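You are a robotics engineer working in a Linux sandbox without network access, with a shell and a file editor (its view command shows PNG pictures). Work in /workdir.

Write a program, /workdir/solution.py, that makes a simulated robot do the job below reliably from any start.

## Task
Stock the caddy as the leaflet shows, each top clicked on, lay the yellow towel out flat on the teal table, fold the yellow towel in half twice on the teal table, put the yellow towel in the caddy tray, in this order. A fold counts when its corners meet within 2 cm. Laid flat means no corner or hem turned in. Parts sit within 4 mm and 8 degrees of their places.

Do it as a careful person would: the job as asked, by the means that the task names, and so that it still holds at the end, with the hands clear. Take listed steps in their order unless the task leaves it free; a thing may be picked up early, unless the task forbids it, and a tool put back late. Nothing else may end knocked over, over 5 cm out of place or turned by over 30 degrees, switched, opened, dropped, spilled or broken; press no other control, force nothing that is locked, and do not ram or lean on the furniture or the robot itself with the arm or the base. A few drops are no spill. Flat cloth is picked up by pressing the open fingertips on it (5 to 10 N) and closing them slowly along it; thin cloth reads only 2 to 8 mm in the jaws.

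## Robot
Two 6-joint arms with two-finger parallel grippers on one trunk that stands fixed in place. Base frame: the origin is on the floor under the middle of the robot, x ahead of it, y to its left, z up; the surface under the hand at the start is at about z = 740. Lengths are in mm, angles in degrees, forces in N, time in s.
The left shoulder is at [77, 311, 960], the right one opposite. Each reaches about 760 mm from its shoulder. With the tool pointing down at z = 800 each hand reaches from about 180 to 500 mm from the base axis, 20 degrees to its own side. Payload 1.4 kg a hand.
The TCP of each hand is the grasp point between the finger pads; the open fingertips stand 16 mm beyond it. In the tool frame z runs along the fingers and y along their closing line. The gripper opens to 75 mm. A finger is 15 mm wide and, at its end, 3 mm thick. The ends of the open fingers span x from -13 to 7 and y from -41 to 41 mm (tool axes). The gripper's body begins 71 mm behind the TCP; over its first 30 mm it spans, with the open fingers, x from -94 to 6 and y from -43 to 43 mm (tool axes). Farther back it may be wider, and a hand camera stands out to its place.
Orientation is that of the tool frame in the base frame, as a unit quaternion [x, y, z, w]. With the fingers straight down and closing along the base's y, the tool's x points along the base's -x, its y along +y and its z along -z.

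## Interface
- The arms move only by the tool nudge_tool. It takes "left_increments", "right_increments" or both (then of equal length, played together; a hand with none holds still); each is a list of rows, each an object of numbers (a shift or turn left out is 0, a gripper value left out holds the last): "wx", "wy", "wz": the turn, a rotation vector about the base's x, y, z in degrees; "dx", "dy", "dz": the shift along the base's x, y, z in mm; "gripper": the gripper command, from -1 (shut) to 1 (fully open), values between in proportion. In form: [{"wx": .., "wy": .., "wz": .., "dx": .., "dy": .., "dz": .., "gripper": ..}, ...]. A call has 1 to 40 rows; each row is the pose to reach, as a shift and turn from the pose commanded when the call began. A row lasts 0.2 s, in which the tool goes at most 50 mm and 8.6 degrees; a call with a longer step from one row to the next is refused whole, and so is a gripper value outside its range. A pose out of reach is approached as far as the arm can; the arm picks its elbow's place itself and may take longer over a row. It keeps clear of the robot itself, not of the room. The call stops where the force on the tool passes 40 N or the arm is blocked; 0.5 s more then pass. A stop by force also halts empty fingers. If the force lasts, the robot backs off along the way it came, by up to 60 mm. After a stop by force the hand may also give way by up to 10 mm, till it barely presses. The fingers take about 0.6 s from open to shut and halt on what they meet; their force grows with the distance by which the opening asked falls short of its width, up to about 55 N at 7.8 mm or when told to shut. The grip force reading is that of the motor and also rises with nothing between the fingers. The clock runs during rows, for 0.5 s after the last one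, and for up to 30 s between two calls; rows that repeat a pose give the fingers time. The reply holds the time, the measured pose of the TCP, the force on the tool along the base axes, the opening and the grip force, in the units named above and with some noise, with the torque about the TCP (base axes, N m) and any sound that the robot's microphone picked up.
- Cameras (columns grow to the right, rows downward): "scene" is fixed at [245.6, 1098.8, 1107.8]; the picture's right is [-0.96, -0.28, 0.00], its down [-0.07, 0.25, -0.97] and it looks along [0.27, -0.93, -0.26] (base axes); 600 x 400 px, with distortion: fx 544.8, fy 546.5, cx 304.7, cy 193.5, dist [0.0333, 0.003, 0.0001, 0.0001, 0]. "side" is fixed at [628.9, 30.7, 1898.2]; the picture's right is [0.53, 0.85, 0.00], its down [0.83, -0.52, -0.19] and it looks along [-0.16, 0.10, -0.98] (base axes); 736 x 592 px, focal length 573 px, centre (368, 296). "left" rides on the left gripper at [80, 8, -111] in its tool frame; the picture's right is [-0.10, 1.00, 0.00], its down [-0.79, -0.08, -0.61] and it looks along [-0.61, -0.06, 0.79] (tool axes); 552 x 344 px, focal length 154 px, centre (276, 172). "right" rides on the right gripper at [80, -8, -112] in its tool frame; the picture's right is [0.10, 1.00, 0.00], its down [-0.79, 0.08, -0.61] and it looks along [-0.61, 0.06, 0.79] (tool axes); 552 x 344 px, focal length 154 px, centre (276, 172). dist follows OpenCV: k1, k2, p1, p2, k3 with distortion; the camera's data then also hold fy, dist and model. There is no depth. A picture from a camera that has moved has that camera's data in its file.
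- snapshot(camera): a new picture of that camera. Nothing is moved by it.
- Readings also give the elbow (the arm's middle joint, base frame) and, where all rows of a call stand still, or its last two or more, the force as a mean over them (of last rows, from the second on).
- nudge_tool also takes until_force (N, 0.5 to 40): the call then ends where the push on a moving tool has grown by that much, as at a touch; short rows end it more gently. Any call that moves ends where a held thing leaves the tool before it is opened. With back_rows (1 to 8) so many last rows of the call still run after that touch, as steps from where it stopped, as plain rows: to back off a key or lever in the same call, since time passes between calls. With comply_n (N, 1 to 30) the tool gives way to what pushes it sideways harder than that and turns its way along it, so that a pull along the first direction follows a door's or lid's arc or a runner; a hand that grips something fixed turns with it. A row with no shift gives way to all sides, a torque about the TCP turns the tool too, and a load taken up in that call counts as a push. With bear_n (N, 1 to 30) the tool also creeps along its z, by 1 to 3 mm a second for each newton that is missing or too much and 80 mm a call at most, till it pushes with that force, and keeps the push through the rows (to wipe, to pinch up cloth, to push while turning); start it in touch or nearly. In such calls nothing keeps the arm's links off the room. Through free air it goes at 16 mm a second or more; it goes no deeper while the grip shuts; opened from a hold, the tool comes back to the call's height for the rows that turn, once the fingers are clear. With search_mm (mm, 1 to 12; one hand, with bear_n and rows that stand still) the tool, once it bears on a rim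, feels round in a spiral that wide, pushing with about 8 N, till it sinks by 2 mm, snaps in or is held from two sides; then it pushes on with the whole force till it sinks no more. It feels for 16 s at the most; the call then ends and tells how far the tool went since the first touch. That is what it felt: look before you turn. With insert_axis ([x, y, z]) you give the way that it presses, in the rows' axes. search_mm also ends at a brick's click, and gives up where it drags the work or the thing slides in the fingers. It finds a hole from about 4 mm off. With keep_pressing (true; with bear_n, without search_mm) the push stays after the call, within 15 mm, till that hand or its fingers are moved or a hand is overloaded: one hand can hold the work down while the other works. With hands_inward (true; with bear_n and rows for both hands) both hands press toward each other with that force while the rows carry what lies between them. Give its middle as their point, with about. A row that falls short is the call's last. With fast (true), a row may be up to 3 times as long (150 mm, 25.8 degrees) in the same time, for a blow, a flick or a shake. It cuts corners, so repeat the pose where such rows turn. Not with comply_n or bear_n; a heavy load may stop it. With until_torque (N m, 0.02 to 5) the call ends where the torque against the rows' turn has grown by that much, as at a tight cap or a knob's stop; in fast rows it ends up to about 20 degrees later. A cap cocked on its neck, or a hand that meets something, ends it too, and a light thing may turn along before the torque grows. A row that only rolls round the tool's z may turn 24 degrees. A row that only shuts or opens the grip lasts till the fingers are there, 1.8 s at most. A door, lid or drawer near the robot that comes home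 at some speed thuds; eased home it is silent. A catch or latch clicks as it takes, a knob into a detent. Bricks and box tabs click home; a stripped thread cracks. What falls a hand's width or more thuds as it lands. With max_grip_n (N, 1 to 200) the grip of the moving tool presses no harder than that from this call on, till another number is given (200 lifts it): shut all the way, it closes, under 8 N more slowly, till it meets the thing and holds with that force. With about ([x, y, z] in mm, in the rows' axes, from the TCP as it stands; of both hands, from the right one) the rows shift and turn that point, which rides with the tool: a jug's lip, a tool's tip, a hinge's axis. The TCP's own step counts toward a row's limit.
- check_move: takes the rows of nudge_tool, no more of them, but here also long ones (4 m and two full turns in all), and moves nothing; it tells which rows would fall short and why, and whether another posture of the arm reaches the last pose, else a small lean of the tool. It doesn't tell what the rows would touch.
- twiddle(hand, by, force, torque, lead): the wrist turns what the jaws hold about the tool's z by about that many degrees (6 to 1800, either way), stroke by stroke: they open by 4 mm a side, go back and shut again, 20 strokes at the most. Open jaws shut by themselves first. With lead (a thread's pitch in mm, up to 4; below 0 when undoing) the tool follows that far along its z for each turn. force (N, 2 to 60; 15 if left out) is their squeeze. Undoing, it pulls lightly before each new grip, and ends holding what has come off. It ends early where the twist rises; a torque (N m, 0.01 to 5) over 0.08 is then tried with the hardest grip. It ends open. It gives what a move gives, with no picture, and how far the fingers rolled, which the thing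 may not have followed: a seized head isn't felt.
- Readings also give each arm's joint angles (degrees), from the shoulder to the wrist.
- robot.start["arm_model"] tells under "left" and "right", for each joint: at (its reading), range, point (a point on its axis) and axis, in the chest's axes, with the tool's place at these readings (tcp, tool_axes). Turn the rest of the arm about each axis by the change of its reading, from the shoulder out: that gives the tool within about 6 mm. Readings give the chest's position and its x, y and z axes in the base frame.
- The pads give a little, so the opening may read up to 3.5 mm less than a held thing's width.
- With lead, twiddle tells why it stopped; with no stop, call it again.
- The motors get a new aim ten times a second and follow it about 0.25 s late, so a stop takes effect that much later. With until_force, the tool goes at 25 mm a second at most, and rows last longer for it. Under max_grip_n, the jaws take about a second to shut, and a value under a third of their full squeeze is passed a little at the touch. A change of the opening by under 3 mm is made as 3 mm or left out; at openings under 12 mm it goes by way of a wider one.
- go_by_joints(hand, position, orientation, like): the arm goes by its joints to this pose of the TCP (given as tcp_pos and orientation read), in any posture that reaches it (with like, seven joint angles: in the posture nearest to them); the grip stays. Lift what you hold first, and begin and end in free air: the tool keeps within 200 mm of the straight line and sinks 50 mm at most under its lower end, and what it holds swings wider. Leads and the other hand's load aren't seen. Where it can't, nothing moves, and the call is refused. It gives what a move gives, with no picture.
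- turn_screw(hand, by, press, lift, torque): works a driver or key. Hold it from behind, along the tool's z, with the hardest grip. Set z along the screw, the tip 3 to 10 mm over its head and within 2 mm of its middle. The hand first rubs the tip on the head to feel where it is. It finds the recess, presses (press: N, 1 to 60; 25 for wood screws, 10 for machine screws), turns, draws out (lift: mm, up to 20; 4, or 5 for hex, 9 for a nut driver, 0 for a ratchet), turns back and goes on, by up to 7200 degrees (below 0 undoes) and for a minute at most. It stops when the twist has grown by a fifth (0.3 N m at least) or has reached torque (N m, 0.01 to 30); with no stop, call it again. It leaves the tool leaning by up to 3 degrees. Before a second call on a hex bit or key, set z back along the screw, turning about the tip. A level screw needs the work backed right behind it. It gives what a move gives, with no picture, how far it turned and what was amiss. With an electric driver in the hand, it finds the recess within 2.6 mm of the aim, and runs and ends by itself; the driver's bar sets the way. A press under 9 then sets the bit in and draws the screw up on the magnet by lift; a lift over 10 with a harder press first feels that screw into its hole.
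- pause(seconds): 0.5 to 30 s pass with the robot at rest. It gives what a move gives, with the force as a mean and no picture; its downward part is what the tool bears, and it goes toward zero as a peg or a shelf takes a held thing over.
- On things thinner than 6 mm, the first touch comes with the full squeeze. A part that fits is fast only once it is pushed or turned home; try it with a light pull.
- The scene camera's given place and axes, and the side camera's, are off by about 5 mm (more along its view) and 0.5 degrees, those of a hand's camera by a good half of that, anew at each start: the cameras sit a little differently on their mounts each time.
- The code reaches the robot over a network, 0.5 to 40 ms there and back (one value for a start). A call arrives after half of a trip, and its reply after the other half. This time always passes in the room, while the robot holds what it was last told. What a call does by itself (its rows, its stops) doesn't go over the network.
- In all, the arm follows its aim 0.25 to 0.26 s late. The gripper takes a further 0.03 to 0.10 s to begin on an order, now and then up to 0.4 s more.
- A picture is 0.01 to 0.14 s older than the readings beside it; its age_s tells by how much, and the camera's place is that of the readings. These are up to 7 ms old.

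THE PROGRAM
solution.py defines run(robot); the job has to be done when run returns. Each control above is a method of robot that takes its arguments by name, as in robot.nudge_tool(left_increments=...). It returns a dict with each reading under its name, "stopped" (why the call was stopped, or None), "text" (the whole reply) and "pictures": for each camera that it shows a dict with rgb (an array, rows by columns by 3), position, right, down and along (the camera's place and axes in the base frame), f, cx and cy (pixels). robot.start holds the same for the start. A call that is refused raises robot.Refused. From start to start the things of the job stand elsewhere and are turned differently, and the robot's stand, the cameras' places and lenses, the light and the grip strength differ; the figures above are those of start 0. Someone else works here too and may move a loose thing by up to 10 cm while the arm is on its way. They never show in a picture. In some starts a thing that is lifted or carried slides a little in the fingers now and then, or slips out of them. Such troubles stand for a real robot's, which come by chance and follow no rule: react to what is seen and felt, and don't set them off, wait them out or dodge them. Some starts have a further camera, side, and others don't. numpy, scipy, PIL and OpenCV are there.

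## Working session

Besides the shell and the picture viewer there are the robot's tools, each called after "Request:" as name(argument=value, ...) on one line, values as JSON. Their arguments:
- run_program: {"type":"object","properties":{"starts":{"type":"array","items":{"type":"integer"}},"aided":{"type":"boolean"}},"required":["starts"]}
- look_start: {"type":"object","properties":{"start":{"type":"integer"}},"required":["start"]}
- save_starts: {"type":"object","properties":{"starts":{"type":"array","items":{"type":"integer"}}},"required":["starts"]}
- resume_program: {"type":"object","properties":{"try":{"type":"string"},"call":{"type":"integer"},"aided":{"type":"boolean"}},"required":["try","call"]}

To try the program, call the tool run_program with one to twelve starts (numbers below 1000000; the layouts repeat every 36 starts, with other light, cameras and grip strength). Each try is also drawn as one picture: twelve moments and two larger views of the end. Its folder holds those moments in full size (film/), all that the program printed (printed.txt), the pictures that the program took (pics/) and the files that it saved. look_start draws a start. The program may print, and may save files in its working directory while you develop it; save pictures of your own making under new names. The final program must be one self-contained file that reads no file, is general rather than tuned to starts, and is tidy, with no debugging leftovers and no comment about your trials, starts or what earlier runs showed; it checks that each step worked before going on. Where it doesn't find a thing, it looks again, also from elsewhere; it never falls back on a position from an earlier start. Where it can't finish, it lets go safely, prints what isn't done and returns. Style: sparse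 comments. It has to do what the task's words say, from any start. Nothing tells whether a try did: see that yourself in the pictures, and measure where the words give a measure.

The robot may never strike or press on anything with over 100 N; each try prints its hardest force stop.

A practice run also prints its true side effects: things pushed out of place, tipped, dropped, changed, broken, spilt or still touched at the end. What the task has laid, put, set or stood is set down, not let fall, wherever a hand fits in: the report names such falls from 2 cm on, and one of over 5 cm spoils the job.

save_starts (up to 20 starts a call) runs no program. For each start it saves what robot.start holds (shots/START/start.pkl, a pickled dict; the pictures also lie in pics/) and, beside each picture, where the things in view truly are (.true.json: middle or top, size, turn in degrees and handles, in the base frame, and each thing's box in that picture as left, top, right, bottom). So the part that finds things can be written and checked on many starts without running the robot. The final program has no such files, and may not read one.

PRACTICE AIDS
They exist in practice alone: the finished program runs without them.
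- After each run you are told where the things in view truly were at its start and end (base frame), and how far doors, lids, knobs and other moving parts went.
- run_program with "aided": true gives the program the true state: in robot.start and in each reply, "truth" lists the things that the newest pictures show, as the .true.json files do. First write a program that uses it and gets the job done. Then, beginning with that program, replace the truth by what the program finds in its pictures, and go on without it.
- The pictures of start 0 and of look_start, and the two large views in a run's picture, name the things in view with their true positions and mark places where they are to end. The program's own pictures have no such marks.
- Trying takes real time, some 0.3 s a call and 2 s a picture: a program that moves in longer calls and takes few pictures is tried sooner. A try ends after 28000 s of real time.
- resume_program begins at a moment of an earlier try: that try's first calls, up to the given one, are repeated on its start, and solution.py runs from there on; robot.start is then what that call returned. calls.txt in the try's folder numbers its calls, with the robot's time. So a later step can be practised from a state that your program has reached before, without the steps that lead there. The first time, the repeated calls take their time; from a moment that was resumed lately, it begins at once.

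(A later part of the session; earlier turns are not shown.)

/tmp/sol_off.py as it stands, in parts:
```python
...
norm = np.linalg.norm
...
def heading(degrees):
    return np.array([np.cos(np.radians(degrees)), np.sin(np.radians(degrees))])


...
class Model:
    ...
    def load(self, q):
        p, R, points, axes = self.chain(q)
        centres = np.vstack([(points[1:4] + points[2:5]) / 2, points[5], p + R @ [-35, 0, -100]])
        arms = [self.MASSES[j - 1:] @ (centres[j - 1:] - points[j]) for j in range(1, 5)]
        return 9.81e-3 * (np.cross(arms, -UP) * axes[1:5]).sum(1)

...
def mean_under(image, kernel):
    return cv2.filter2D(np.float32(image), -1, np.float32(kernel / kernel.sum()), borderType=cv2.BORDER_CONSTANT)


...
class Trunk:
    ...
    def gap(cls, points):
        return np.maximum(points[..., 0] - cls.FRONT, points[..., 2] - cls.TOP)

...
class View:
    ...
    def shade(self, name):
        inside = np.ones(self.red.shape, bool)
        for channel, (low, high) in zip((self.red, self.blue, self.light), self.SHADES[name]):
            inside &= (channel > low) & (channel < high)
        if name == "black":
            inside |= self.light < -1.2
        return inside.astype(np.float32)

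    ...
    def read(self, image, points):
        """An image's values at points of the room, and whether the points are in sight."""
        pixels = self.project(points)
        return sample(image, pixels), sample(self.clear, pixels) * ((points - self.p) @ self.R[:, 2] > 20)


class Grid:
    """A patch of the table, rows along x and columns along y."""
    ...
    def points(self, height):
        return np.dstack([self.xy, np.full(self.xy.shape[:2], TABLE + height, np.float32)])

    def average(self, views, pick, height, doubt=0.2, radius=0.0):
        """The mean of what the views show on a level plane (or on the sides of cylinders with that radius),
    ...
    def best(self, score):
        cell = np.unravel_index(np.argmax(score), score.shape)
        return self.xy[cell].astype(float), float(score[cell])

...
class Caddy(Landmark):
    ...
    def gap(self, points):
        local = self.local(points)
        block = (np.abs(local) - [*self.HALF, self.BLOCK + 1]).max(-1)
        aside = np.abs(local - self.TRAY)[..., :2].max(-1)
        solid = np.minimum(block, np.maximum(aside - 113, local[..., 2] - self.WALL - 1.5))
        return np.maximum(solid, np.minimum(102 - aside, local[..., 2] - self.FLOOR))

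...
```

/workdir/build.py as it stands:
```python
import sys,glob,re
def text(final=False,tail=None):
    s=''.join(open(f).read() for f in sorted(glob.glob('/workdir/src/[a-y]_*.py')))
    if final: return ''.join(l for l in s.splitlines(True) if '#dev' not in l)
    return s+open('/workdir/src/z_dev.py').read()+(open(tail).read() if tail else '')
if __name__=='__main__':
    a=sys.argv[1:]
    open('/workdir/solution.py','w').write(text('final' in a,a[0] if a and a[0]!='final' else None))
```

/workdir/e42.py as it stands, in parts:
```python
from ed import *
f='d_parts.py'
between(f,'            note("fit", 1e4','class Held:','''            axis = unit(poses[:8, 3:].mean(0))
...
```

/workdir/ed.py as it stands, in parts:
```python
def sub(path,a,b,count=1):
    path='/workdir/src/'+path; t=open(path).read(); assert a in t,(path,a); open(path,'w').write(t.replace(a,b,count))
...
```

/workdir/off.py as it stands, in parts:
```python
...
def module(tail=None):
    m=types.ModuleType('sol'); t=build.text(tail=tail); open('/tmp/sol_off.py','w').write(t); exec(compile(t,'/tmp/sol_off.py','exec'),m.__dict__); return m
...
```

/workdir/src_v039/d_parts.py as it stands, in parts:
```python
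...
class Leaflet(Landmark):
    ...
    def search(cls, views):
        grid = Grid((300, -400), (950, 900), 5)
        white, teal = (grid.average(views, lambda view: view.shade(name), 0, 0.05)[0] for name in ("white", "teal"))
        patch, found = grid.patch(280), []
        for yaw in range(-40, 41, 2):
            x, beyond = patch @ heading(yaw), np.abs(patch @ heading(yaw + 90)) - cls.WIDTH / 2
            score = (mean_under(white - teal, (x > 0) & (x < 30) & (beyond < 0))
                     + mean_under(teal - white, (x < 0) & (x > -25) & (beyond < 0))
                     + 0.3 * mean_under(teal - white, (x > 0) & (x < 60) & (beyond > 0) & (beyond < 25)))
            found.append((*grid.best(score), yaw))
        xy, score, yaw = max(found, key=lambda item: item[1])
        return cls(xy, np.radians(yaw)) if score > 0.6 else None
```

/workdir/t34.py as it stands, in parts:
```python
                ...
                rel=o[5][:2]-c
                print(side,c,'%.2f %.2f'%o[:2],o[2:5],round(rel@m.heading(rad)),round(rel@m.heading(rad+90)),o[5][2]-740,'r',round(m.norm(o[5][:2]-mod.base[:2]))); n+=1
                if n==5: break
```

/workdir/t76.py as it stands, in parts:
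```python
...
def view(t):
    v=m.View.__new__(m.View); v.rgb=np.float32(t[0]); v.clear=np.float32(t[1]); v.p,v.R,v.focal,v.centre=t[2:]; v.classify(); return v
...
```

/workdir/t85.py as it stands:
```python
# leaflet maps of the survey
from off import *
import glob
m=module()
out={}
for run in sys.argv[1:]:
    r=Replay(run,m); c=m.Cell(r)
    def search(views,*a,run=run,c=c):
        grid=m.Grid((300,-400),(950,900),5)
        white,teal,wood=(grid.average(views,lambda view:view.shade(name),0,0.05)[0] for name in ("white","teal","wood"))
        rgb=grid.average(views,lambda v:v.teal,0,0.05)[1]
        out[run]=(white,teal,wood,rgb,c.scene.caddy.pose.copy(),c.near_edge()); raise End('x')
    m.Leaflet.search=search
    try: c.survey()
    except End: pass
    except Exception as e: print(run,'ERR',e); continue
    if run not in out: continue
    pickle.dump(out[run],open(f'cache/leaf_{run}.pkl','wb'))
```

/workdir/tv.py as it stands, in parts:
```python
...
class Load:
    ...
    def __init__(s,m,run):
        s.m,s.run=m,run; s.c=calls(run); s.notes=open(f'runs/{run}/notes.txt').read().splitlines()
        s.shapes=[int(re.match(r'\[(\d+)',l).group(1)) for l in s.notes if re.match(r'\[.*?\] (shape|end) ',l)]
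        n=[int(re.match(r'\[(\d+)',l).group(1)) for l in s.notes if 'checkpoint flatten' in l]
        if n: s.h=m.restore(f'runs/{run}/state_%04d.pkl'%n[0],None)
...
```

```bash
cd /workdir && grep -n "checkpoint pass" -A400 runs/040_start346/notes.txt | cut -c1-230 | sed -n 1,150p
```

```text
112:[199 288s 676r] checkpoint pass
113-[206 299s 697r] shape (394 -393 3) (318 -501 10) (435 -477 24) (472 -284 3) open 0.28 top 69.00 area 0.27 SPREAD 266.09
114-[206 299s 697r] flat? [123.9 230.5 184.3 133.6] stray 40.87 area 0.27 [ 54.8  92.6  90.8 148.9]
115-[206 299s 698r] pair 2.09 [ 460.  -252.4] [ 444.4 -482.4] 42.53
116-[206 299s 699r] pair 1.70 [ 460.  -252.4] [ 323.2 -508.1] 41.63
117-[210 306s 714r] agrees [0. 0.]
118-[210 306s 714r] agrees [0. 0.]
119-[210 306s 714r] take left yaw -51 tilt 47 al 0.87 bite 29.00 [ 460.  -252.4] moved [-1.3 -2.4] angle 96 true 3 at [ 13.8 -29.6   3. ]
120-[210 306s 714r] take right yaw 15 tilt 0 al 0.97 bite 36.00 [ 444.4 -482.4] moved [-1.6  1.5] angle 92 true 2 at [-7.3  3.5 24. ]
121-[212 314s 757r] shut [(4.4, array([7.7, 3. , 0.9]), np.float64(7.9)), (4.4, array([ 2.6, -7.5,  6. ]), np.float64(10.3))]
122-[216 317s 779r] taken [('left', 3.7, array([ 447., -275.,   11.])), ('right', 4.1, array([ 429., -451.,   11.]))] (394 -392 3) (318 -501 11) (424 -452 19) (467 -283 3)
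123-[221 326s 831r] stretch 251.64 242.35 [-0.7  0.8 -2.3] [-0.7  2.1 -1.2]
124-[225 328s 844r] taut [('left', 2.0, array([320., -82., 370.])), ('right', 4.1, array([ 318., -325.,  365.]))] (325 -153 63) (247 -271 222) (314 -321 372) (341 -49 365)
125-[225 328s 844r] lay 1 215 587.35
126-[226 331s 856r] course left [-15, 0, -21, 19]
127-[229 338s 894r] laid [('left', 2.0, array([585., -86.,   9.])), ('right', 4.1, array([ 586., -322.,   11.]))] (266 -147 4) (412 -270 9) (584 -320 20) (576 -46 3)
128:[230 341s 906r] checkpoint pass
129-[233 344s 914r] shape (270 -154 5) (424 -271 10) (607 -341 19) (575 -34 3) open 0.74 top 34.00 area 0.73 SPREAD 385.41
130-[233 344s 914r] flat? [242.6 313.8 330.1 231.8] stray 16.47 area 0.73 [121.8  78.4  93.7  91.8]
131-[233 344s 915r] pair 3.65 [575.5 -34.8] [ 268.2 -155.4] 34.39
132-[237 353s 931r] agrees [0. 0.]
133-[237 353s 931r] agrees [0. 0.]
134-[237 353s 931r] take left yaw -2 tilt 37 al 0.87 bite 29.00 [575.5 -34.8] moved [-0.3  0.8] angle 92 true 3 at [ 0.2 -0.5  3. ]
135-[237 353s 931r] take right yaw -62 tilt 0 al 0.71 bite 34.00 [ 268.2 -155.4] moved [-0.2 -1. ] angle 92 true 0 at [2.4 2.  5. ]
136-[239 360s 953r] shut [(3.1, array([ 0.5,  3.8, -0.7]), np.float64(8.7)), (4.8, array([-3.6, -1.8,  2.3]), np.float64(12.3))]
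137-[243 364s 968r] taken [('left', 3.1, array([570., -58.,   5.])), ('right', 4.8, array([ 296., -152.,   11.]))] (292 -144 11) (424 -271 10) (610 -339 18) (565 -55 5)
138-[246 372s 1010r] stretch 326.60 312.79 [ 2.  -3.   0.8] [-0.9  4.1 -1.7]
139-[249 372s 1014r] taut [('left', 3.1, array([323., -64., 365.])), ('right', 4.4, array([ 316., -376.,  366.]))] (315 -374 366) (357 -405 87) (335 -86 59) (310 -76 369)
140-[249 372s 1014r] lay -1 664.35 291.35
141-[253 383s 1067r] laid [('left', 3.1, array([299., -73.,   6.])), ('right', 4.4, array([ 292., -378.,    5.]))] (286 -377 4) (607 -391 3) (601 -63 3) (290 -81 9)
142:[254 386s 1077r] checkpoint pass
143-[260 397s 1100r] shape (280 -396 3) (605 -387 3) (597 -61 3) (270 -71 3) open 1.00 top 6.00 area 0.99 SPREAD 461.21
144-[260 397s 1100r] flat? [328.7 331.9 332.7 328.5] stray 5.99 area 0.99 [93.7 91.2 86.4 91.4]
145-[260 397s 1102r] fold plans 1.34 True [13.6 25.3]
146-[265 406s 1119r] agrees [0. 0.]
147-[265 406s 1119r] agrees [0. 0.]
148-[265 406s 1119r] take left yaw -12 tilt 43 al 0.87 bite 35.00 [599.4 -59.4] moved [-1.2  0.5] angle 88 true 2 at [-0.7 -2.5  3. ]
149-[265 406s 1119r] take right yaw 30 tilt 25 al 0.97 bite 35.00 [ 607.2 -391.2] moved [-0.4  0.5] angle 89 true 1 at [-1.3  3.3  3. ]
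150-[267 414s 1145r] shut [(3.1, array([-0.5,  1.1, -1.5]), np.float64(7.9)), (3.1, array([ 5.1, -4.6,  1.3]), np.float64(8.1))]
151-[271 417s 1163r] taken [('left', 3.1, array([585., -88.,   5.])), ('right', 3.1, array([ 585., -364.,    7.]))] (284 -396 4) (587 -363 9) (590 -88 7) (275 -71 3)
152-[271 417s 1163r] arch left twist -95.88 1 0 end [298.9 -95. ]
153-[271 417s 1163r] arch right twist 77.87 1 0 end [ 315.7 -364.5]
154-[274 424s 1211r] lay over [17. 17.] hem [-3.3  0.6] crease [ -1. -10.] lack [ -0.5 -15.9]
155-[274 424s 1211r] laid over [] (280 -395 4) (325 -357 12) (312 -107 15) (273 -71 3)
156-[274 424s 1211r] arch left twist -95.88 1 0 end [299.3 -94.9]
157-[274 424s 1211r] arch right twist 77.87 1 0 end [ 330.1 -364.1]
158-[278 436s 1292r] lay over [17.4 31.3] hem [-1.4  3.3] crease [ 0.2 -5.3] lack [ 5.5 -0.8]
159-[278 436s 1292r] laid over [] (278 -394 4) (338 -358 12) (314 -106 15) (272 -71 3)
160-[281 436s 1296r] over [('left', 3.1, array([ 311., -106.,   18.])), ('right', 3.1, array([ 337., -359.,   11.]))] (278 -394 4) (338 -358 12) (314 -106 15) (272 -71 3)
161:[282 438s 1306r] checkpoint pass
162-[285 443s 1315r] shape (255 -391 4) (336 -377 20) (292 -71 42) (264 -70 3) open 0.49 top 42.00 area 0.51 SPREAD 322.13
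163-[285 443s 1315r] flat? [166.3 330.8 166.8 320. ] stray 39.90 area 0.51 [ 92.3  90.3  93.  123.5]
164-[285 443s 1315r] folded? 1 [170.8 364.1] fill 0.902
165-[285 443s 1315r] peel right 9
166-[288 452s 1329r] agrees [0.  0.4]
167-[288 452s 1329r] take right yaw 57 tilt 0 al 0.97 bite 40 [263.9 -33.1] moved [ 28.6 -28.5] angle 171 true 2 at [-0.  -9.8 42. ]
168-[290 458s 1350r] shut [(0.0, array([-0.6, -0.7, -1.1]), np.float64(1.0))]
169-[292 460s 1357r] taken [('right', 0.0, array([293., -60.,  18.]))] (255 -391 4) (336 -377 20) (284 -82 46) (264 -70 3)
170-[293 462s 1365r] peel right 5
171-[295 463s 1368r] agrees [0.1 0.4]
172-[295 463s 1368r] take right yaw 57 tilt 0 al 0.97 bite 40 [263.9 -33.1] moved [ -0.9 -39.6] angle 103 true 3 at [1.5 2.3 3. ]
173-[297 470s 1391r] shut [(0.0, array([-2.3, -0.8, -1.5]), np.float64(0.7))]
174-[299 472s 1399r] taken [('right', 0.0, array([292., -59.,  14.]))] (255 -391 4) (336 -377 20) (285 -82 47) (264 -70 3)
175-[300 474s 1410r] pair 3.23 [428.7 -69.6] [ 417.  -400.2] 9.08
176-[303 479s 1421r] agrees [0.1 0. ]
177-[303 479s 1421r] agrees [0. 0.]
178-[303 479s 1421r] take left yaw -48 tilt 18 al 1.00 bite 36.00 [428.7 -69.6] moved [-2.9 -0.1] angle 94 true 2 at [-141.3   -5.7   43. ]
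179-[303 479s 1421r] take right yaw 28 tilt 0 al 0.97 bite 29.00 [ 417.  -400.2] moved [-3.2  0.8] angle 91 true 1 at [-77.3  22.   20. ]
180-[305 486s 1481r] shut [(4.1, array([4. , 0.8, 2. ]), np.float64(10.0)), (3.7, array([ 4.8, -3.5,  4.2]), np.float64(8.9))]
181-[308 488s 1494r] taken [('left', 4.1, array([401., -95.,   9.])), ('right', 3.4, array([ 399., -377.,   12.]))] (257 -392 3) (338 -377 21) (290 -74 43) (270 -68 3)
182-[311 495s 1530r] stretch 319.74 302.41 [ 1.3 -2.7  1.2] [-1.8  2.2 -2.4]
183-[314 495s 1534r] taut [('left', 4.1, array([321., -66., 366.])), ('right', 3.4, array([ 316., -368.,  365.]))] (331 -375 219) (265 -365 234) (288 -47 235) (337 -51 220)
184-[314 495s 1534r] lay 1 215 587.35
185-[315 497s 1546r] course left [-16, 5, -19, 9, -12]
186-[318 505s 1587r] laid [('left', 4.1, array([584., -75.,   8.])), ('right', 3.4, array([ 584., -368.,    8.]))] (439 -372 3) (444 -375 16) (448 -51 13) (449 -53 3)
187:[319 508s 1598r] checkpoint pass
188-[328 522s 1628r] shape (442 -374 3) (447 -377 16) (447 -52 12) (449 -53 3) open 0.51 top 25.00 area 0.50 SPREAD 325.00
189-[328 522s 1628r] flat? [167.7 325.2 165.  325.3] stray 6.70 area 0.50 [106.5  91.7 102.5  97.3]
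190-[328 522s 1628r] peel right 9
191-[331 529s 1638r] agrees [0. 0.]
192-[331 529s 1638r] take right yaw 13 tilt 0 al 0.87 bite 40 [442.2 -48.2] moved [ 5.9 -2.4] angle 95 true 2 at [-0.6 -1.8 12. ]
193-[333 536s 1658r] shut [(4.1, array([1.3, 5. , 2.3]), np.float64(1.7))]
194-[335 537s 1666r] taken [('right', 4.1, array([463., -82.,  17.]))] (442 -373 3) (445 -374 16) (453 -81 28) (459 -71 9)
195:[338 551s 1732r] checkpoint pass
196-[344 561s 1757r] shape (427 -105 3) (402 -51 16) (401 -360 46) (349 -82 21) open 0.35 top 48.00 area 0.37 SPREAD 309.00
197-[344 561s 1757r] flat? [349.1 142.5  76.2 322.4] stray 35.74 area 0.37 [ 84.6  98.7 145.9  88.8]
198-[344 561s 1758r] pair 2.68 [329.8 -64.1] [ 417.5 -374.3] 7.88
199-[347 567s 1768r] agrees [0.  0.1]
200-[347 567s 1768r] agrees [0. 0.]
201-[347 567s 1768r] take left yaw 34 tilt 0 al 0.87 bite 29.00 [329.8 -64.1] moved [-0.9  0.2] angle 86 true 3 at [ 20.6 -18.5  21. ]
202-[347 567s 1768r] take right yaw -14 tilt 0 al 0.97 bite 36.00 [ 417.5 -374.3] moved [-1.8  7. ] angle 68 true 2 at [-14.2   7.   46. ]
203-[349 574s 1798r] shut [(4.1, array([-3.3,  3.5,  5.3]), np.float64(10.5)), (3.7, array([-2.3, -6.6,  2.2]), np.float64(10.0))]
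204-[352 576s 1809r] taken [('left', 3.7, array([346., -81.,  10.])), ('right', 3.7, array([ 418., -336.,    8.]))] (427 -105 3) (396 -47 14) (432 -339 32) (349 -84 7)
205-[355 582s 1839r] stretch 302.44 291.02 [-4.   3.6 -7.7] [-1.1  2.2 -1.3]
206-[358 582s 1843r] taut [('left', 3.7, array([318., -64., 364.])), ('right', 3.7, array([ 317., -355.,  367.]))] (307 -25 116) (372 -78 334) (323 -361 397) (317 -341 76)
207-[358 582s 1843r] lay -1 664.35 291.35
208-[362 593s 1895r] laid [('left', 3.1, array([297., -72.,  11.])), ('right', 3.7, array([ 297., -354.,    6.]))] (528 -15 3) (359 -61 14) (311 -360 30) (577 -339 3)
209:[363 596s 1908r] checkpoint pass
210-[369 605s 1929r] shape (525 -11 3) (346 -54 15) (248 -360 22) (569 -334 3) open 0.86 top 30.00 area 0.84 SPREAD 445.57
211-[369 605s 1929r] flat? [320.3 332.1 249.4 328.8] stray 8.27 area 0.84 [ 72.1  91.3  93.2 103.3]
212-[369 605s 1930r] pair 3.70 [528.7  -9. ] [ 572.2 -338.2] inf
213-[369 605s 1930r] pair 1.97 [281.3 -40.5] [ 253.2 -368.1] inf
214-[369 605s 1930r] pair -0.66 [281.3 -40.5] [ 572.2 -338.2] 17.24
215-[372 612s 1945r] agrees [0.  0.8]
216-[372 612s 1945r] agrees [0. 0.]
217-[372 612s 1945r] take left yaw 30 tilt 0 al 0.97 bite 29.00 [281.3 -40.5] moved [0.  3.9] angle 95 true 1 at [ 65.2 -17.8  15. ]
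218-[372 612s 1945r] take right yaw 37 tilt 18 al 0.97 bite 29.00 [ 572.2 -338.2] moved [-1.   1.3] angle 92 true 3 at [-1.7  2.6  3. ]
219-[374 620s 1977r] shut [(3.7, array([-3.4,  5.2,  2.8]), np.float64(9.1)), (4.1, array([ 4.8, -5.6,  1.4]), np.float64(7.7))]
220-[377 621s 1989r] taken [('left', 3.4, array([296., -57.,   9.])), ('right', 3.7, array([ 550., -318.,    6.]))] (527 -14 3) (345 -62 20) (252 -361 24) (551 -317 5)
221-[383 633s 2046r] stretch 450.56 435.92 [-1.1  0.6 -1.2] [-1.7  3.2 -1.5]
222-[386 633s 2050r] taut [('left', 3.1, array([321., -61., 368.])), ('right', 3.7, array([ 317., -497.,  362.]))] (341 -245 208) (370 -94 373) (233 -268 174) (317 -494 361)
223-[386 633s 2050r] lay -1 594.35 291.35
224-[390 643s 2100r] laid [('left', 3.1, array([296., -78.,   9.])), ('right', 3.7, array([ 294., -495.,    4.]))] (461 -247 3) (340 -110 10) (376 -289 3) (288 -492 2)
225:[391 646s 2112r] checkpoint pass
226-[397 656s 2136r] shape (456 -269 3) (201 -142 7) (371 -313 3) (283 -516 3) open 0.45 top 25.00 area 0.44 SPREAD 382.88
227-[397 656s 2136r] flat? [303.4 278.5  78.6 384.3] stray 48.70 area 0.44 [74.  98.5 62.7 93.5]
228-[397 656s 2136r] pair 2.09 [ 195.3 -144.9] [ 462.3 -274.5] inf
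229-[397 656s 2137r] pair 1.92 [ 462.3 -274.5] [ 282.9 -519.1] inf
230-[397 656s 2137r] pair 1.60 [252.6 -91.2] [ 462.3 -274.5] inf
231-[397 656s 2137r] pair 1.34 [ 229.  -184.1] [ 282.9 -519.1] inf
232-[397 656s 2138r] pair 1.15 [ 436.6 -346.5] [ 282.9 -519.1] inf
233-[397 656s 2138r] pair 1.09 [252.6 -91.2] [ 436.6 -346.5] inf
234-[400 670s 2162r] agrees [0.1 0. ]
235-[400 670s 2162r] take right yaw 76 tilt 0 al 0.97 bite 36.00 [ 462.3 -274.5] moved [-3.2  5.2] angle 91 true 0 at [-2.6 -0.1  3. ]
236-[402 676s 2192r] shut [(4.4, array([ 9.6, -2.1,  2. ]), np.float64(8.9))]
237-[404 678s 2201r] taken [('right', 4.4, array([ 423., -267.,    9.]))] (425 -260 9) (204 -142 20) (371 -313 3) (285 -515 3)
238-[404 678s 2201r] drag right [ 444.6 -269.7] [111.8  54.1]
239:[406 683s 2223r] checkpoint pass
240-[412 693s 2245r] shape (574 -210 4) (344 -170 36) (393 -302 3) (406 -480 4) open 0.57 top 36.00 area 0.56 SPREAD 318.00
241-[412 693s 2245r] flat? [328.2 323.6 241.  123.9] stray 43.10 area 0.56 [116.9  86.4  93.8 126.3]
242-[412 693s 2246r] pair 3.21 [ 578.8 -211.6] [ 408.9 -487.1] inf
243-[412 693s 2247r] pair 1.88 [ 281.3 -184.7] [ 408.9 -487.1] 15.89
244-[412 693s 2250r] pair 1.67 [367.5 -95.7] [ 578.8 -211.6] inf
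245-[412 693s 2251r] pair 1.61 [ 578.8 -211.6] [ 340.1 -439.2] inf
246-[415 706s 2273r] agrees [0. 0.]
247-[415 706s 2273r] take right yaw 14 tilt 0 al 0.97 bite 36.00 [367.5 -95.7] moved [-5.3 -0.1] angle 126 true 1 at [-17.7 -74.6  36. ]
248-[417 713s 2300r] shut [(3.7, array([0. , 7.3, 2.1]), np.float64(9.4))]
249-[419 715s 2309r] taken [('right', 3.7, array([ 364., -128.,   10.]))] (574 -209 4) (336 -178 39) (393 -302 3) (406 -480 4)
250-[419 715s 2309r] drag right [ 362.1 -110.3] [23.9 58.3]
251-[419 715s 2310r] course right [19, 8, 23]
252:[421 719s 2332r] checkpoint pass
253-[427 728s 2349r] shape (573 -187 4) (368 -112 27) (387 -260 3) (373 -437 4) open 0.58 top 31.00 area 0.56 SPREAD 325.04
254-[427 728s 2349r] flat? [325.2 241.8 123.6 337.2] stray 45.25 area 0.56 [ 84.2  94.8 123.7 116.4]
255-[427 728s 2350r] pair 3.19 [ 578.2 -189.8] [ 377.  -445.3] inf
256-[427 728s 2350r] pair 1.87 [ 298.  -117.5] [ 377.  -445.3] 9.89
257-[427 728s 2352r] pair 1.68 [391.2 -36.4] [ 578.2 -189.8] 28.98
258-[427 728s 2353r] pair 1.67 [ 578.2 -189.8] [ 312.6 -383.8] inf
259-[430 735s 2364r] agrees [0. 0.]
260-[430 735s 2364r] agrees [0. 0.]
261-[430 735s 2364r] take left yaw -54 tilt 10 al 0.87 bite 36.00 [ 298.  -117.5] moved [-0.3 -2.3] angle 111 true 1 at [70.8  7.5 27. ]
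```

```bash
cd /workdir && cat > t86.py <<'E'
from off import *
import glob,re
m=module(); np.set_printoptions(precision=2,suppress=True)
L=m.Leaflet; mean_under=m.mean_under; heading=m.heading
grid=m.Grid((300,-400),(950,900),5)
def search(white,teal,seen,caddy):
    other=(seen-teal)*(caddy.gap(grid.points(0))>15)
    patch,found=grid.patch(280),[]
    for yaw in range(-40,41,2):
        x,beyond=patch@heading(yaw),np.abs(patch@heading(yaw+90))-L.WIDTH/2
        score=(mean_under(other,(x>0)&(x<30)&(beyond<0))+mean_under(teal-other,(x<0)&(x>-25)&(beyond<0))
               +0.3*mean_under(teal-other,(x>0)&(x<60)&(beyond>0)&(beyond<25))+0.5*mean_under(white-teal,(x>0)&(x<100)&(beyond<0)))
        found.append((score,yaw))
    xy,s,yaw=max(((*grid.best(sc),y) for sc,y in found),key=lambda i:i[1])
    far=np.linalg.norm(grid.xy-xy,axis=2)>200
    return xy,s,yaw,max(sc[far].max() for sc,y in found)
rows=[]
for f in sorted(glob.glob('cache/leaf_*.pkl')):
    white,teal,wood,seen,p,ne=pickle.load(open(f,'rb')); run=f[11:-4]
    xy,s,yaw,second=search(white,teal,seen,m.Caddy(p[:2]))
    old=re.search(r'leaflet \[(.*?)\]',open(f'runs/{run}/notes.txt').read()); old=np.array(old[1].split(),float)
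    d=xy-old[:2]; rows.append([s,second,*d])
    if s<1.6 or second>1.0 or abs(d[0])>6 or abs(d[1])>15: print(run,xy,yaw,'%.2f %.2f'%(s,second),'old',old)
rows=np.array(rows); print(np.percentile(rows,[0,5,50,95,100],axis=0))
E
time python3 t86.py
```

```text
026_start0 [625. 455.] -8 1.90 1.56 old [630.  460.   -0.1]
026_start1 [495. 450.] 0 2.07 1.52 old [500. 455.  -0.]
026_start12 [575. 300.] 8 2.17 1.62 old [575.  300.    0.1]
026_start15 [520. 265.] 0 2.23 1.49 old [520. 265.   0.]
026_start18 [610. 495.] 4 2.00 1.61 old [610.  500.    0.1]
026_start2 [580. 250.] 18 1.99 1.56 old [585.  245.    0.3]
026_start22 [690. 225.] 10 2.08 1.37 old [695.  220.    0.2]
026_start27 [650. 370.] 8 1.93 1.60 old [650.  375.    0.1]
026_start3 [535. 375.] -2 2.15 1.50 old [535. 375.   0.]
026_start4 [650. 390.] 6 2.10 1.57 old [650.  395.    0.1]
026_start5 [ 395. -165.] -10 1.50 1.43 old [525. 510.   0.]
026_start6 [650. 370.] -4 2.03 1.57 old [655.  375.   -0.1]
027_start10 [625. 460.] 8 2.15 1.51 old [625.  465.    0.1]
027_start11 [570. 425.] 0 2.16 1.44 old [570. 425.   0.]
027_start13 [500. 325.] 8 2.10 1.60 old [505.  320.    0.1]
027_start14 [655. 390.] 16 2.05 1.56 old [655.  395.    0.3]
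027_start16 [505. 340.] -4 2.19 1.58 old [505.  340.   -0.1]
027_start17 [645. 235.] -8 2.02 1.46 old [650.  235.   -0.2]
027_start20 [510. 500.] -10 2.12 1.38 old [515.  510.   -0.2]
027_start28 [700. 450.] 14 2.12 1.59 old [700.  455.    0.2]
027_start33 [695. 225.] 0 2.05 1.39 old [700. 215.   0.]
027_start7 [665. 360.] 6 1.90 1.53 old [665.  365.    0.1]
027_start8 [670. 415.] 14 2.04 1.50 old [670.  425.    0.2]
027_start9 [590. 380.] 14 2.13 1.56 old [595.  375.    0.2]
032_start38 [580. 250.] 18 2.02 1.56 old [580.  255.    0.3]
032_start40 [650. 395.] 6 2.13 1.56 old [655.  395.    0.1]
032_start47 [570. 425.] 0 2.15 1.42 old [570. 425.   0.]
032_start49 [505. 325.] 8 2.11 1.67 old [510.  320.    0.1]
032_start51 [515. 260.] 0 2.20 1.54 old [520. 265.  -0.]
032_start52 [505. 340.] -4 2.12 1.63 old [505.  340.   -0.1]
032_start53 [650. 235.] -10 2.17 1.50 old [650.  235.   -0.2]
032_start56 [510. 505.] -10 2.09 1.36 old [510.  500.   -0.2]
032_start58 [690. 225.] 10 2.11 1.39 old [695.  220.    0.2]
032_start63 [650. 375.] 8 1.93 1.61 old [655.  370.    0.1]
032_start64 [695. 450.] 14 2.08 1.56 old [700.  455.    0.2]
032_start69 [695. 200.] 0 2.06 1.45 old [695. 220.   0.]
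033_start100 [695. 450.] 14 2.10 1.60 old [700.  450.    0.2]
033_start141 [695. 255.] 0 2.03 1.50 old [700. 200.   0.]
033_start73 [500. 455.] -4 2.06 1.49 old [500.  455.   -0.1]
033_start74 [585. 245.] 18 2.06 1.59 old [585.  250.    0.3]
033_start76 [650. 395.] 6 2.11 1.59 old [650.  395.    0.1]
033_start77 [ 395. -165.] -10 1.51 1.40 old [520.  515.   -0.1]
033_start79 [665. 360.] 6 1.89 1.53 old [665.  365.    0.1]
033_start80 [665. 420.] 12 2.08 1.41 old [670.  415.    0.2]
033_start85 [505. 320.] 8 2.14 1.65 old [505.  325.    0.1]
033_start87 [515. 260.] 0 2.17 1.52 old [520. 265.  -0.]
033_start94 [690. 215.] 10 2.11 1.43 old [695.  215.    0.2]
033_start99 [655. 365.] 8 2.00 1.60 old [655.  370.    0.1]
034_start112 [650. 390.] 6 2.04 1.59 old [650.  395.    0.1]
034_start116 [665. 425.] 12 2.00 1.45 old [670.  425.    0.2]
034_start120 [575. 300.] 8 2.12 1.59 old [575.  300.    0.1]
034_start123 [520. 265.] 0 2.19 1.50 old [520. 265.   0.]
034_start127 [645. 460.] -8 2.09 1.47 old [650.  460.   -0.1]
034_start130 [690. 225.] 10 2.12 1.40 old [695.  220.    0.2]
034_start131 [615. 370.] 0 2.24 1.54 old [615. 370.   0.]
034_start145 [500. 455.] -2 2.12 1.48 old [500. 455.  -0.]
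034_start146 [580. 255.] 18 2.04 1.57 old [585.  245.    0.3]
034_start149 [ 395. -165.] -10 1.53 1.37 old [525. 510.   0.]
034_start150 [655. 370.] -4 2.00 1.58 old [655.  370.   -0.1]
034_start153 [590. 380.] 14 2.07 1.60 old [595.  375.    0.2]
035_start218 [580. 250.] 18 2.01 1.55 old [585.  245.    0.3]
035_start220 [650. 390.] 6 2.10 1.57 old [650.  395.    0.1]
035_start223 [660. 365.] 6 1.87 1.52 old [665.  360.    0.1]
035_start228 [575. 300.] 8 2.16 1.61 old [575.  300.    0.1]
035_start229 [505. 320.] 8 2.14 1.66 old [505.  325.    0.1]
035_start231 [515. 260.] 0 2.19 1.53 old [520. 260.   0.]
035_start234 [610. 495.] 4 2.10 1.60 old [615.  495.    0.1]
035_start236 [515. 505.] -10 2.09 1.49 old [515.  500.   -0.2]
035_start238 [690. 225.] 10 2.11 1.37 old [695.  225.    0.2]
035_start243 [650. 370.] 8 1.93 1.61 old [655.  370.    0.1]
035_start246 [570. 435.] -8 2.11 1.55 old [575.  440.   -0.1]
035_start249 [695. 200.] 0 2.07 1.40 old [700. 200.   0.]
036_start252 [630. 460.] -8 2.01 1.57 old [630.  455.   -0.1]
036_start253 [500. 455.] -2 2.13 1.49 old [500. 455.  -0.]
036_start255 [535. 375.] 0 2.13 1.45 old [535. 375.   0.]
036_start257 [ 395. -165.] -8 1.52 1.49 old [520.  515.   -0.1]
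036_start258 [650. 365.] -4 1.99 1.58 old [655.  370.   -0.1]
036_start260 [670. 415.] 14 2.12 1.37 old [670.  425.    0.2]
036_start261 [595. 375.] 14 2.15 1.58 old [595.  380.    0.2]
036_start262 [625. 455.] 8 2.12 1.52 old [630.  455.    0.1]
036_start263 [570. 425.] 0 2.17 1.44 old [575. 425.   0.]
036_start266 [655. 400.] 16 2.08 1.52 old [660.  395.    0.3]
036_start269 [650. 235.] -10 2.17 1.50 old [650.  235.   -0.2]
036_start280 [695. 450.] 14 2.09 1.60 old [700.  450.    0.2]
037_start256 [650. 390.] 6 2.09 1.58 old [650.  395.    0.1]
037_start268 [505. 340.] -4 2.19 1.65 old [505.  340.   -0.1]
037_start271 [645. 460.] -8 2.04 1.46 old [650.  460.   -0.1]
037_start274 [690. 225.] 10 2.11 1.39 old [695.  220.    0.2]
037_start275 [615. 370.] 0 2.21 1.55 old [615. 370.   0.]
037_start277 [600. 310.] 0 2.15 1.50 old [605. 310.   0.]
037_start279 [650. 375.] 8 1.84 1.62 old [655.  370.    0.1]
037_start283 [495. 360.] 8 2.08 1.62 old [495.  365.    0.1]
037_start284 [675. 300.] 14 2.13 1.63 old [675.  305.    0.2]
037_start285 [695. 200.] 0 2.05 1.43 old [700. 205.   0.]
037_start286 [555. 500.] 2 1.94 1.59 old [555. 505.   0.]
037_start287 [680. 375.] 0 1.94 1.57 old [685. 380.   0.]
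038_start290 [585. 245.] 18 2.05 1.54 old [585.  250.    0.3]
038_start292 [650. 390.] 6 2.05 1.59 old [655.  390.    0.1]
038_start300 [575. 295.] 8 2.08 1.60 old [575.  300.    0.1]
038_start301 [505. 315.] 8 2.09 1.63 old [505.  325.    0.1]
038_start303 [520. 265.] 0 2.23 1.48 old [520. 265.   0.]
038_start304 [505. 340.] -4 2.19 1.63 old [505.  340.   -0.1]
038_start306 [610. 495.] 4 2.10 1.61 old [615.  495.    0.1]
038_start308 [515. 500.] -10 2.11 1.49 old [515.  500.   -0.2]
038_start310 [690. 220.] 10 2.09 1.46 old [695.  220.    0.1]
038_start315 [650. 375.] 8 1.98 1.60 old [655.  370.    0.1]
038_start316 [695. 450.] 14 2.06 1.58 old [700.  450.    0.2]
038_start321 [690. 210.] 2 1.87 1.38 old [695. 190.   0.]
040_start326 [580. 250.] 18 2.01 1.56 old [580.  255.    0.3]
040_start328 [650. 395.] 6 2.11 1.57 old [650.  395.    0.1]
040_start336 [575. 295.] 8 2.15 1.61 old [575.  300.    0.1]
040_start337 [505. 325.] 8 2.14 1.67 old [510.  315.    0.1]
040_start339 [515. 260.] 0 2.19 1.50 old [520. 265.   0.]
040_start340 [505. 340.] -4 2.17 1.53 old [505.  340.   -0.1]
040_start342 [610. 495.] 4 2.03 1.60 old [615.  495.    0.1]
040_start344 [510. 500.] -10 2.12 1.38 old [510.  500.   -0.2]
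040_start346 [690. 225.] 10 2.06 1.42 old [695.  225.    0.1]
040_start351 [650. 370.] 8 1.89 1.61 old [655.  370.    0.1]
040_start352 [695. 450.] 14 1.97 1.53 old [365. 390.   0.]
040_start357 [695. 200.] 0 2.07 1.44 old [700. 205.   0.]
[[   1.5     1.36 -130.   -680.  ]
 [   1.87    1.38   -5.    -10.  ]
 [   2.09    1.54   -5.      0.  ]
 [   2.19    1.63    0.      5.25]
 [   2.24    1.67  330.     60.  ]]
real	0m44.118s
user	0m44.003s
sys	0m0.056s
```

```bash
cd /workdir && sed -i 's/for name in ("white","teal","wood"))/for name in ("white","teal","grey"))/' t85.py && R=$(ls cache | grep leaf_ | sed 's/leaf_//; s/.pkl//') && (echo $R | xargs -n 12 -P 2 python3 t85.py); python3 - <<'E'
import pickle,numpy as np,cv2
ims=[]
for r in ('040_start352','036_start257','034_start149','037_start279'):
    w,t,wo,rgb,p,ne=pickle.load(open(f'/workdir/cache/leaf_{r}.pkl','rb'))
    ims.append(np.dstack([w,t,wo])*255)
cv2.imwrite('/workdir/v/leaf.png',cv2.resize(np.vstack([np.hstack(ims[:2]),np.hstack(ims[2:])]).astype(np.uint8),None,fx=2.4,fy=2.4))
E
```

```text
(no output)
```

View /workdir/v/leaf.png

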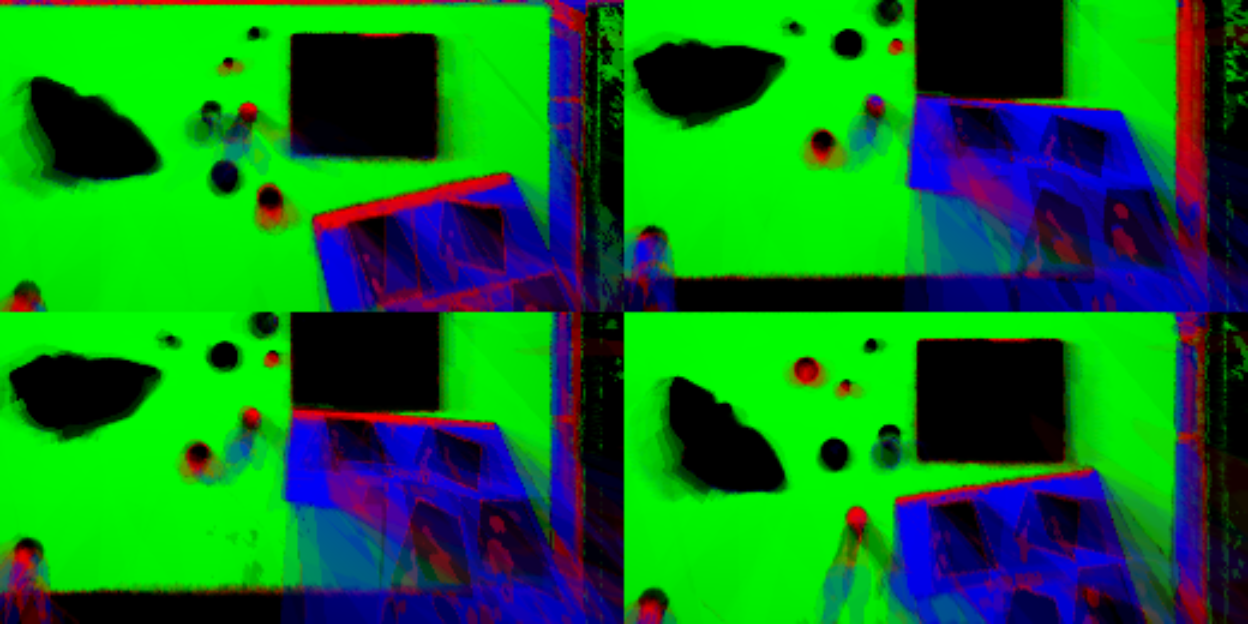

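```bash
cd /workdir && python3 - <<'E'
s=open('t86.py').read()
a=s.index("    other="); b=s.index("        found.append")
s=s[:a]+'''    card=white+seen
    patch,found=grid.patch(280),[]
    for yaw in range(-40,41,2):
        x,beyond=patch@heading(yaw),np.abs(patch@heading(yaw+90))-L.WIDTH/2
        score=(1.5*mean_under(card-teal,(x>0)&(x<30)&(beyond<0))+mean_under(teal-card,(x<0)&(x>-25)&(beyond<0))
               +0.3*mean_under(teal-card,(x>0)&(x<60)&(beyond>0)&(beyond<25)))
'''+s[b:]
s=s.replace("search(white,teal,seen,m.Caddy","search(white,teal,wood,m.Caddy").replace("s<1.6 or second>1.0","s<2.0 or second>1.6")
open('t86.py','w').write(s)
E
python3 t86.py
```

```text
026_start0 [630. 460.] -8 1.97 0.99 old [630.  460.   -0.1]
026_start5 [515. 420.] -4 1.38 0.87 old [525. 510.   0.]
033_start77 [515. 425.] -4 1.40 0.89 old [520.  515.   -0.1]
033_start79 [665. 365.] 6 1.98 0.88 old [665.  365.    0.1]
034_start149 [510. 415.] -4 1.39 0.90 old [525. 510.   0.]
035_start223 [665. 360.] 6 1.96 0.90 old [665.  360.    0.1]
035_start249 [695. 220.] 0 2.18 1.11 old [700. 200.   0.]
036_start257 [510. 420.] -4 1.42 0.89 old [520.  515.   -0.1]
037_start285 [695. 230.] 0 2.15 1.15 old [700. 205.   0.]
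038_start321 [695. 215.] 0 2.14 1.04 old [695. 190.   0.]
040_start352 [700. 450.] 14 2.13 1.00 old [365. 390.   0.]
[[  1.38   0.84 -15.   -95.  ]
 [  1.98   0.9   -5.    -5.  ]
 [  2.13   1.1    0.     0.  ]
 [  2.21   1.21   0.    10.25]
 [  2.3    1.27 335.    60.  ]]
```

```bash
cd /workdir && python3 - <<'E'
from ed import *
sub('d_parts.py','''        white, teal = (grid.average(views, lambda view: view.shade(name), 0, 0.05)[0] for name in ("white", "teal"))
''','''        card = grid.average(views, lambda view: view.shade("white") + view.shade("grey") - view.teal, 0, 0.05)[0]
''')
sub('d_parts.py','''            score = (mean_under(white - teal, (x > 0) & (x < 30) & (beyond < 0))
                     + mean_under(teal - white, (x < 0) & (x > -25) & (beyond < 0))
                     + 0.3 * mean_under(teal - white, (x > 0) & (x < 60) & (beyond > 0) & (beyond < 25)))
''','''            score = (2 * mean_under(card, (x > 0) & (x < 30) & (beyond < 0))
                     - mean_under(card, (x < 0) & (x > -25) & (beyond < 0))
                     - 0.3 * mean_under(card, (x > 0) & (x < 60) & (beyond > 0) & (beyond < 25)))
''')
sub('d_parts.py','if score > 0.6 else None','if score > 1.35 else None')
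s=open('t86.py').read().replace('1.5*mean_under','2*mean_under').replace("s<2.0 or second>1.6","s<2.2 or second>1.6")
open('t86.py','w').write(s)
E
python3 t86.py; cat geo.py; grep -n "direct\|room\|bends\|course" runs/036_start257/notes.txt | cut -c1-200
```

```text
026_start5 [515. 420.] -4 1.77 1.06 old [525. 510.   0.]
033_start77 [515. 425.] -4 1.80 1.06 old [520.  515.   -0.1]
034_start149 [515. 425.] -4 1.78 1.02 old [525. 510.   0.]
035_start249 [695. 225.] 0 2.62 1.25 old [700. 200.   0.]
036_start257 [510. 415.] -4 1.80 1.08 old [520.  515.   -0.1]
038_start321 [695. 215.] 0 2.60 1.13 old [695. 190.   0.]
040_start352 [700. 455.] 12 2.54 1.13 old [365. 390.   0.]
[[   1.77    0.9   -10.   -100.  ]
 [   2.4     1.05   -5.     -5.  ]
 [   2.55    1.29    0.      0.  ]
 [   2.63    1.49    0.      5.25]
 [   2.72    1.56  335.     65.  ]]
from off import *
import json
m=module(); m.note=lambda *a:None
class Fake:
    class Refused(Exception): pass
    def __init__(s,st): s.start=pickle.load(open(f'/workdir/shots/{st}/start.pkl','rb'))
def folder(cx,cy,st=0,back=160):
    c=m.Cell(Fake(st)); s=c.scene; s.caddy=m.Caddy((cx,cy)); s.leaflet=m.Leaflet((cx+back,cy+80))
    s.edges['near']=m.TableEdge((cx-169,0),(-1,0),1300)
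    for n,f in (('bottle',11),('applicator',11),('tin',11),('cap',95),('grip',39),('lid',40)):
        base={'cap':'bottle','grip':'applicator','lid':'tin'}.get(n,n); s.parts[n]=m.Part(n,s.caddy.well(base),f)
    return m.Folder(c)
LAY=[(320,155),(320,305),(320,405),(370,155),(370,355),(420,155),(420,305),(420,405),(470,305),(470,355)]
def side(xy,inward):
    b=m.bearing(inward); return m.Corner(np.array(xy,float),(m.heading(b-89),m.heading(b+89)),(80,80))
3:[21 27s 83r] direct bottle [np.float64(9.6), 2.5, 5.0, 7.0, 12.5]
17:[44 61s 144r] direct cap [0.0, 2.5, 5.0, 7.0, 9.2]
32:[67 91s 214r] direct applicator []
41:[80 114s 264r] direct applicator [inf, np.float64(56.4), np.float64(54.9), np.float64(56.9), np.float64(65.9)]
53:[98 134s 315r] direct grip [np.float64(30.3), np.float64(26.4), np.float64(13.9), np.float64(19.6), np.float64(14.7)]
70:[121 160s 376r] direct tin [np.float64(27.9), np.float64(28.3), np.float64(30.8), np.float64(34.4), np.float64(31.6)]
82:[140 180s 418r] direct lid [np.float64(8.9), np.float64(9.2), np.float64(22.1), np.float64(16.6), np.float64(11.4)]
164:[274 391s 1153r] bends [110, 117, 115, 114, 107, 94, 91] 25.14 goal [ 341.3 -146.3] end [ 347.6 -168.1]
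177:[296 438s 1355r] bends [87, 69, 64, 54, 48, 48, 53, 60, 63, 62, 58, 73, 92, 103, 117, 117, 105, 93, 86] 10.34 89.97
```

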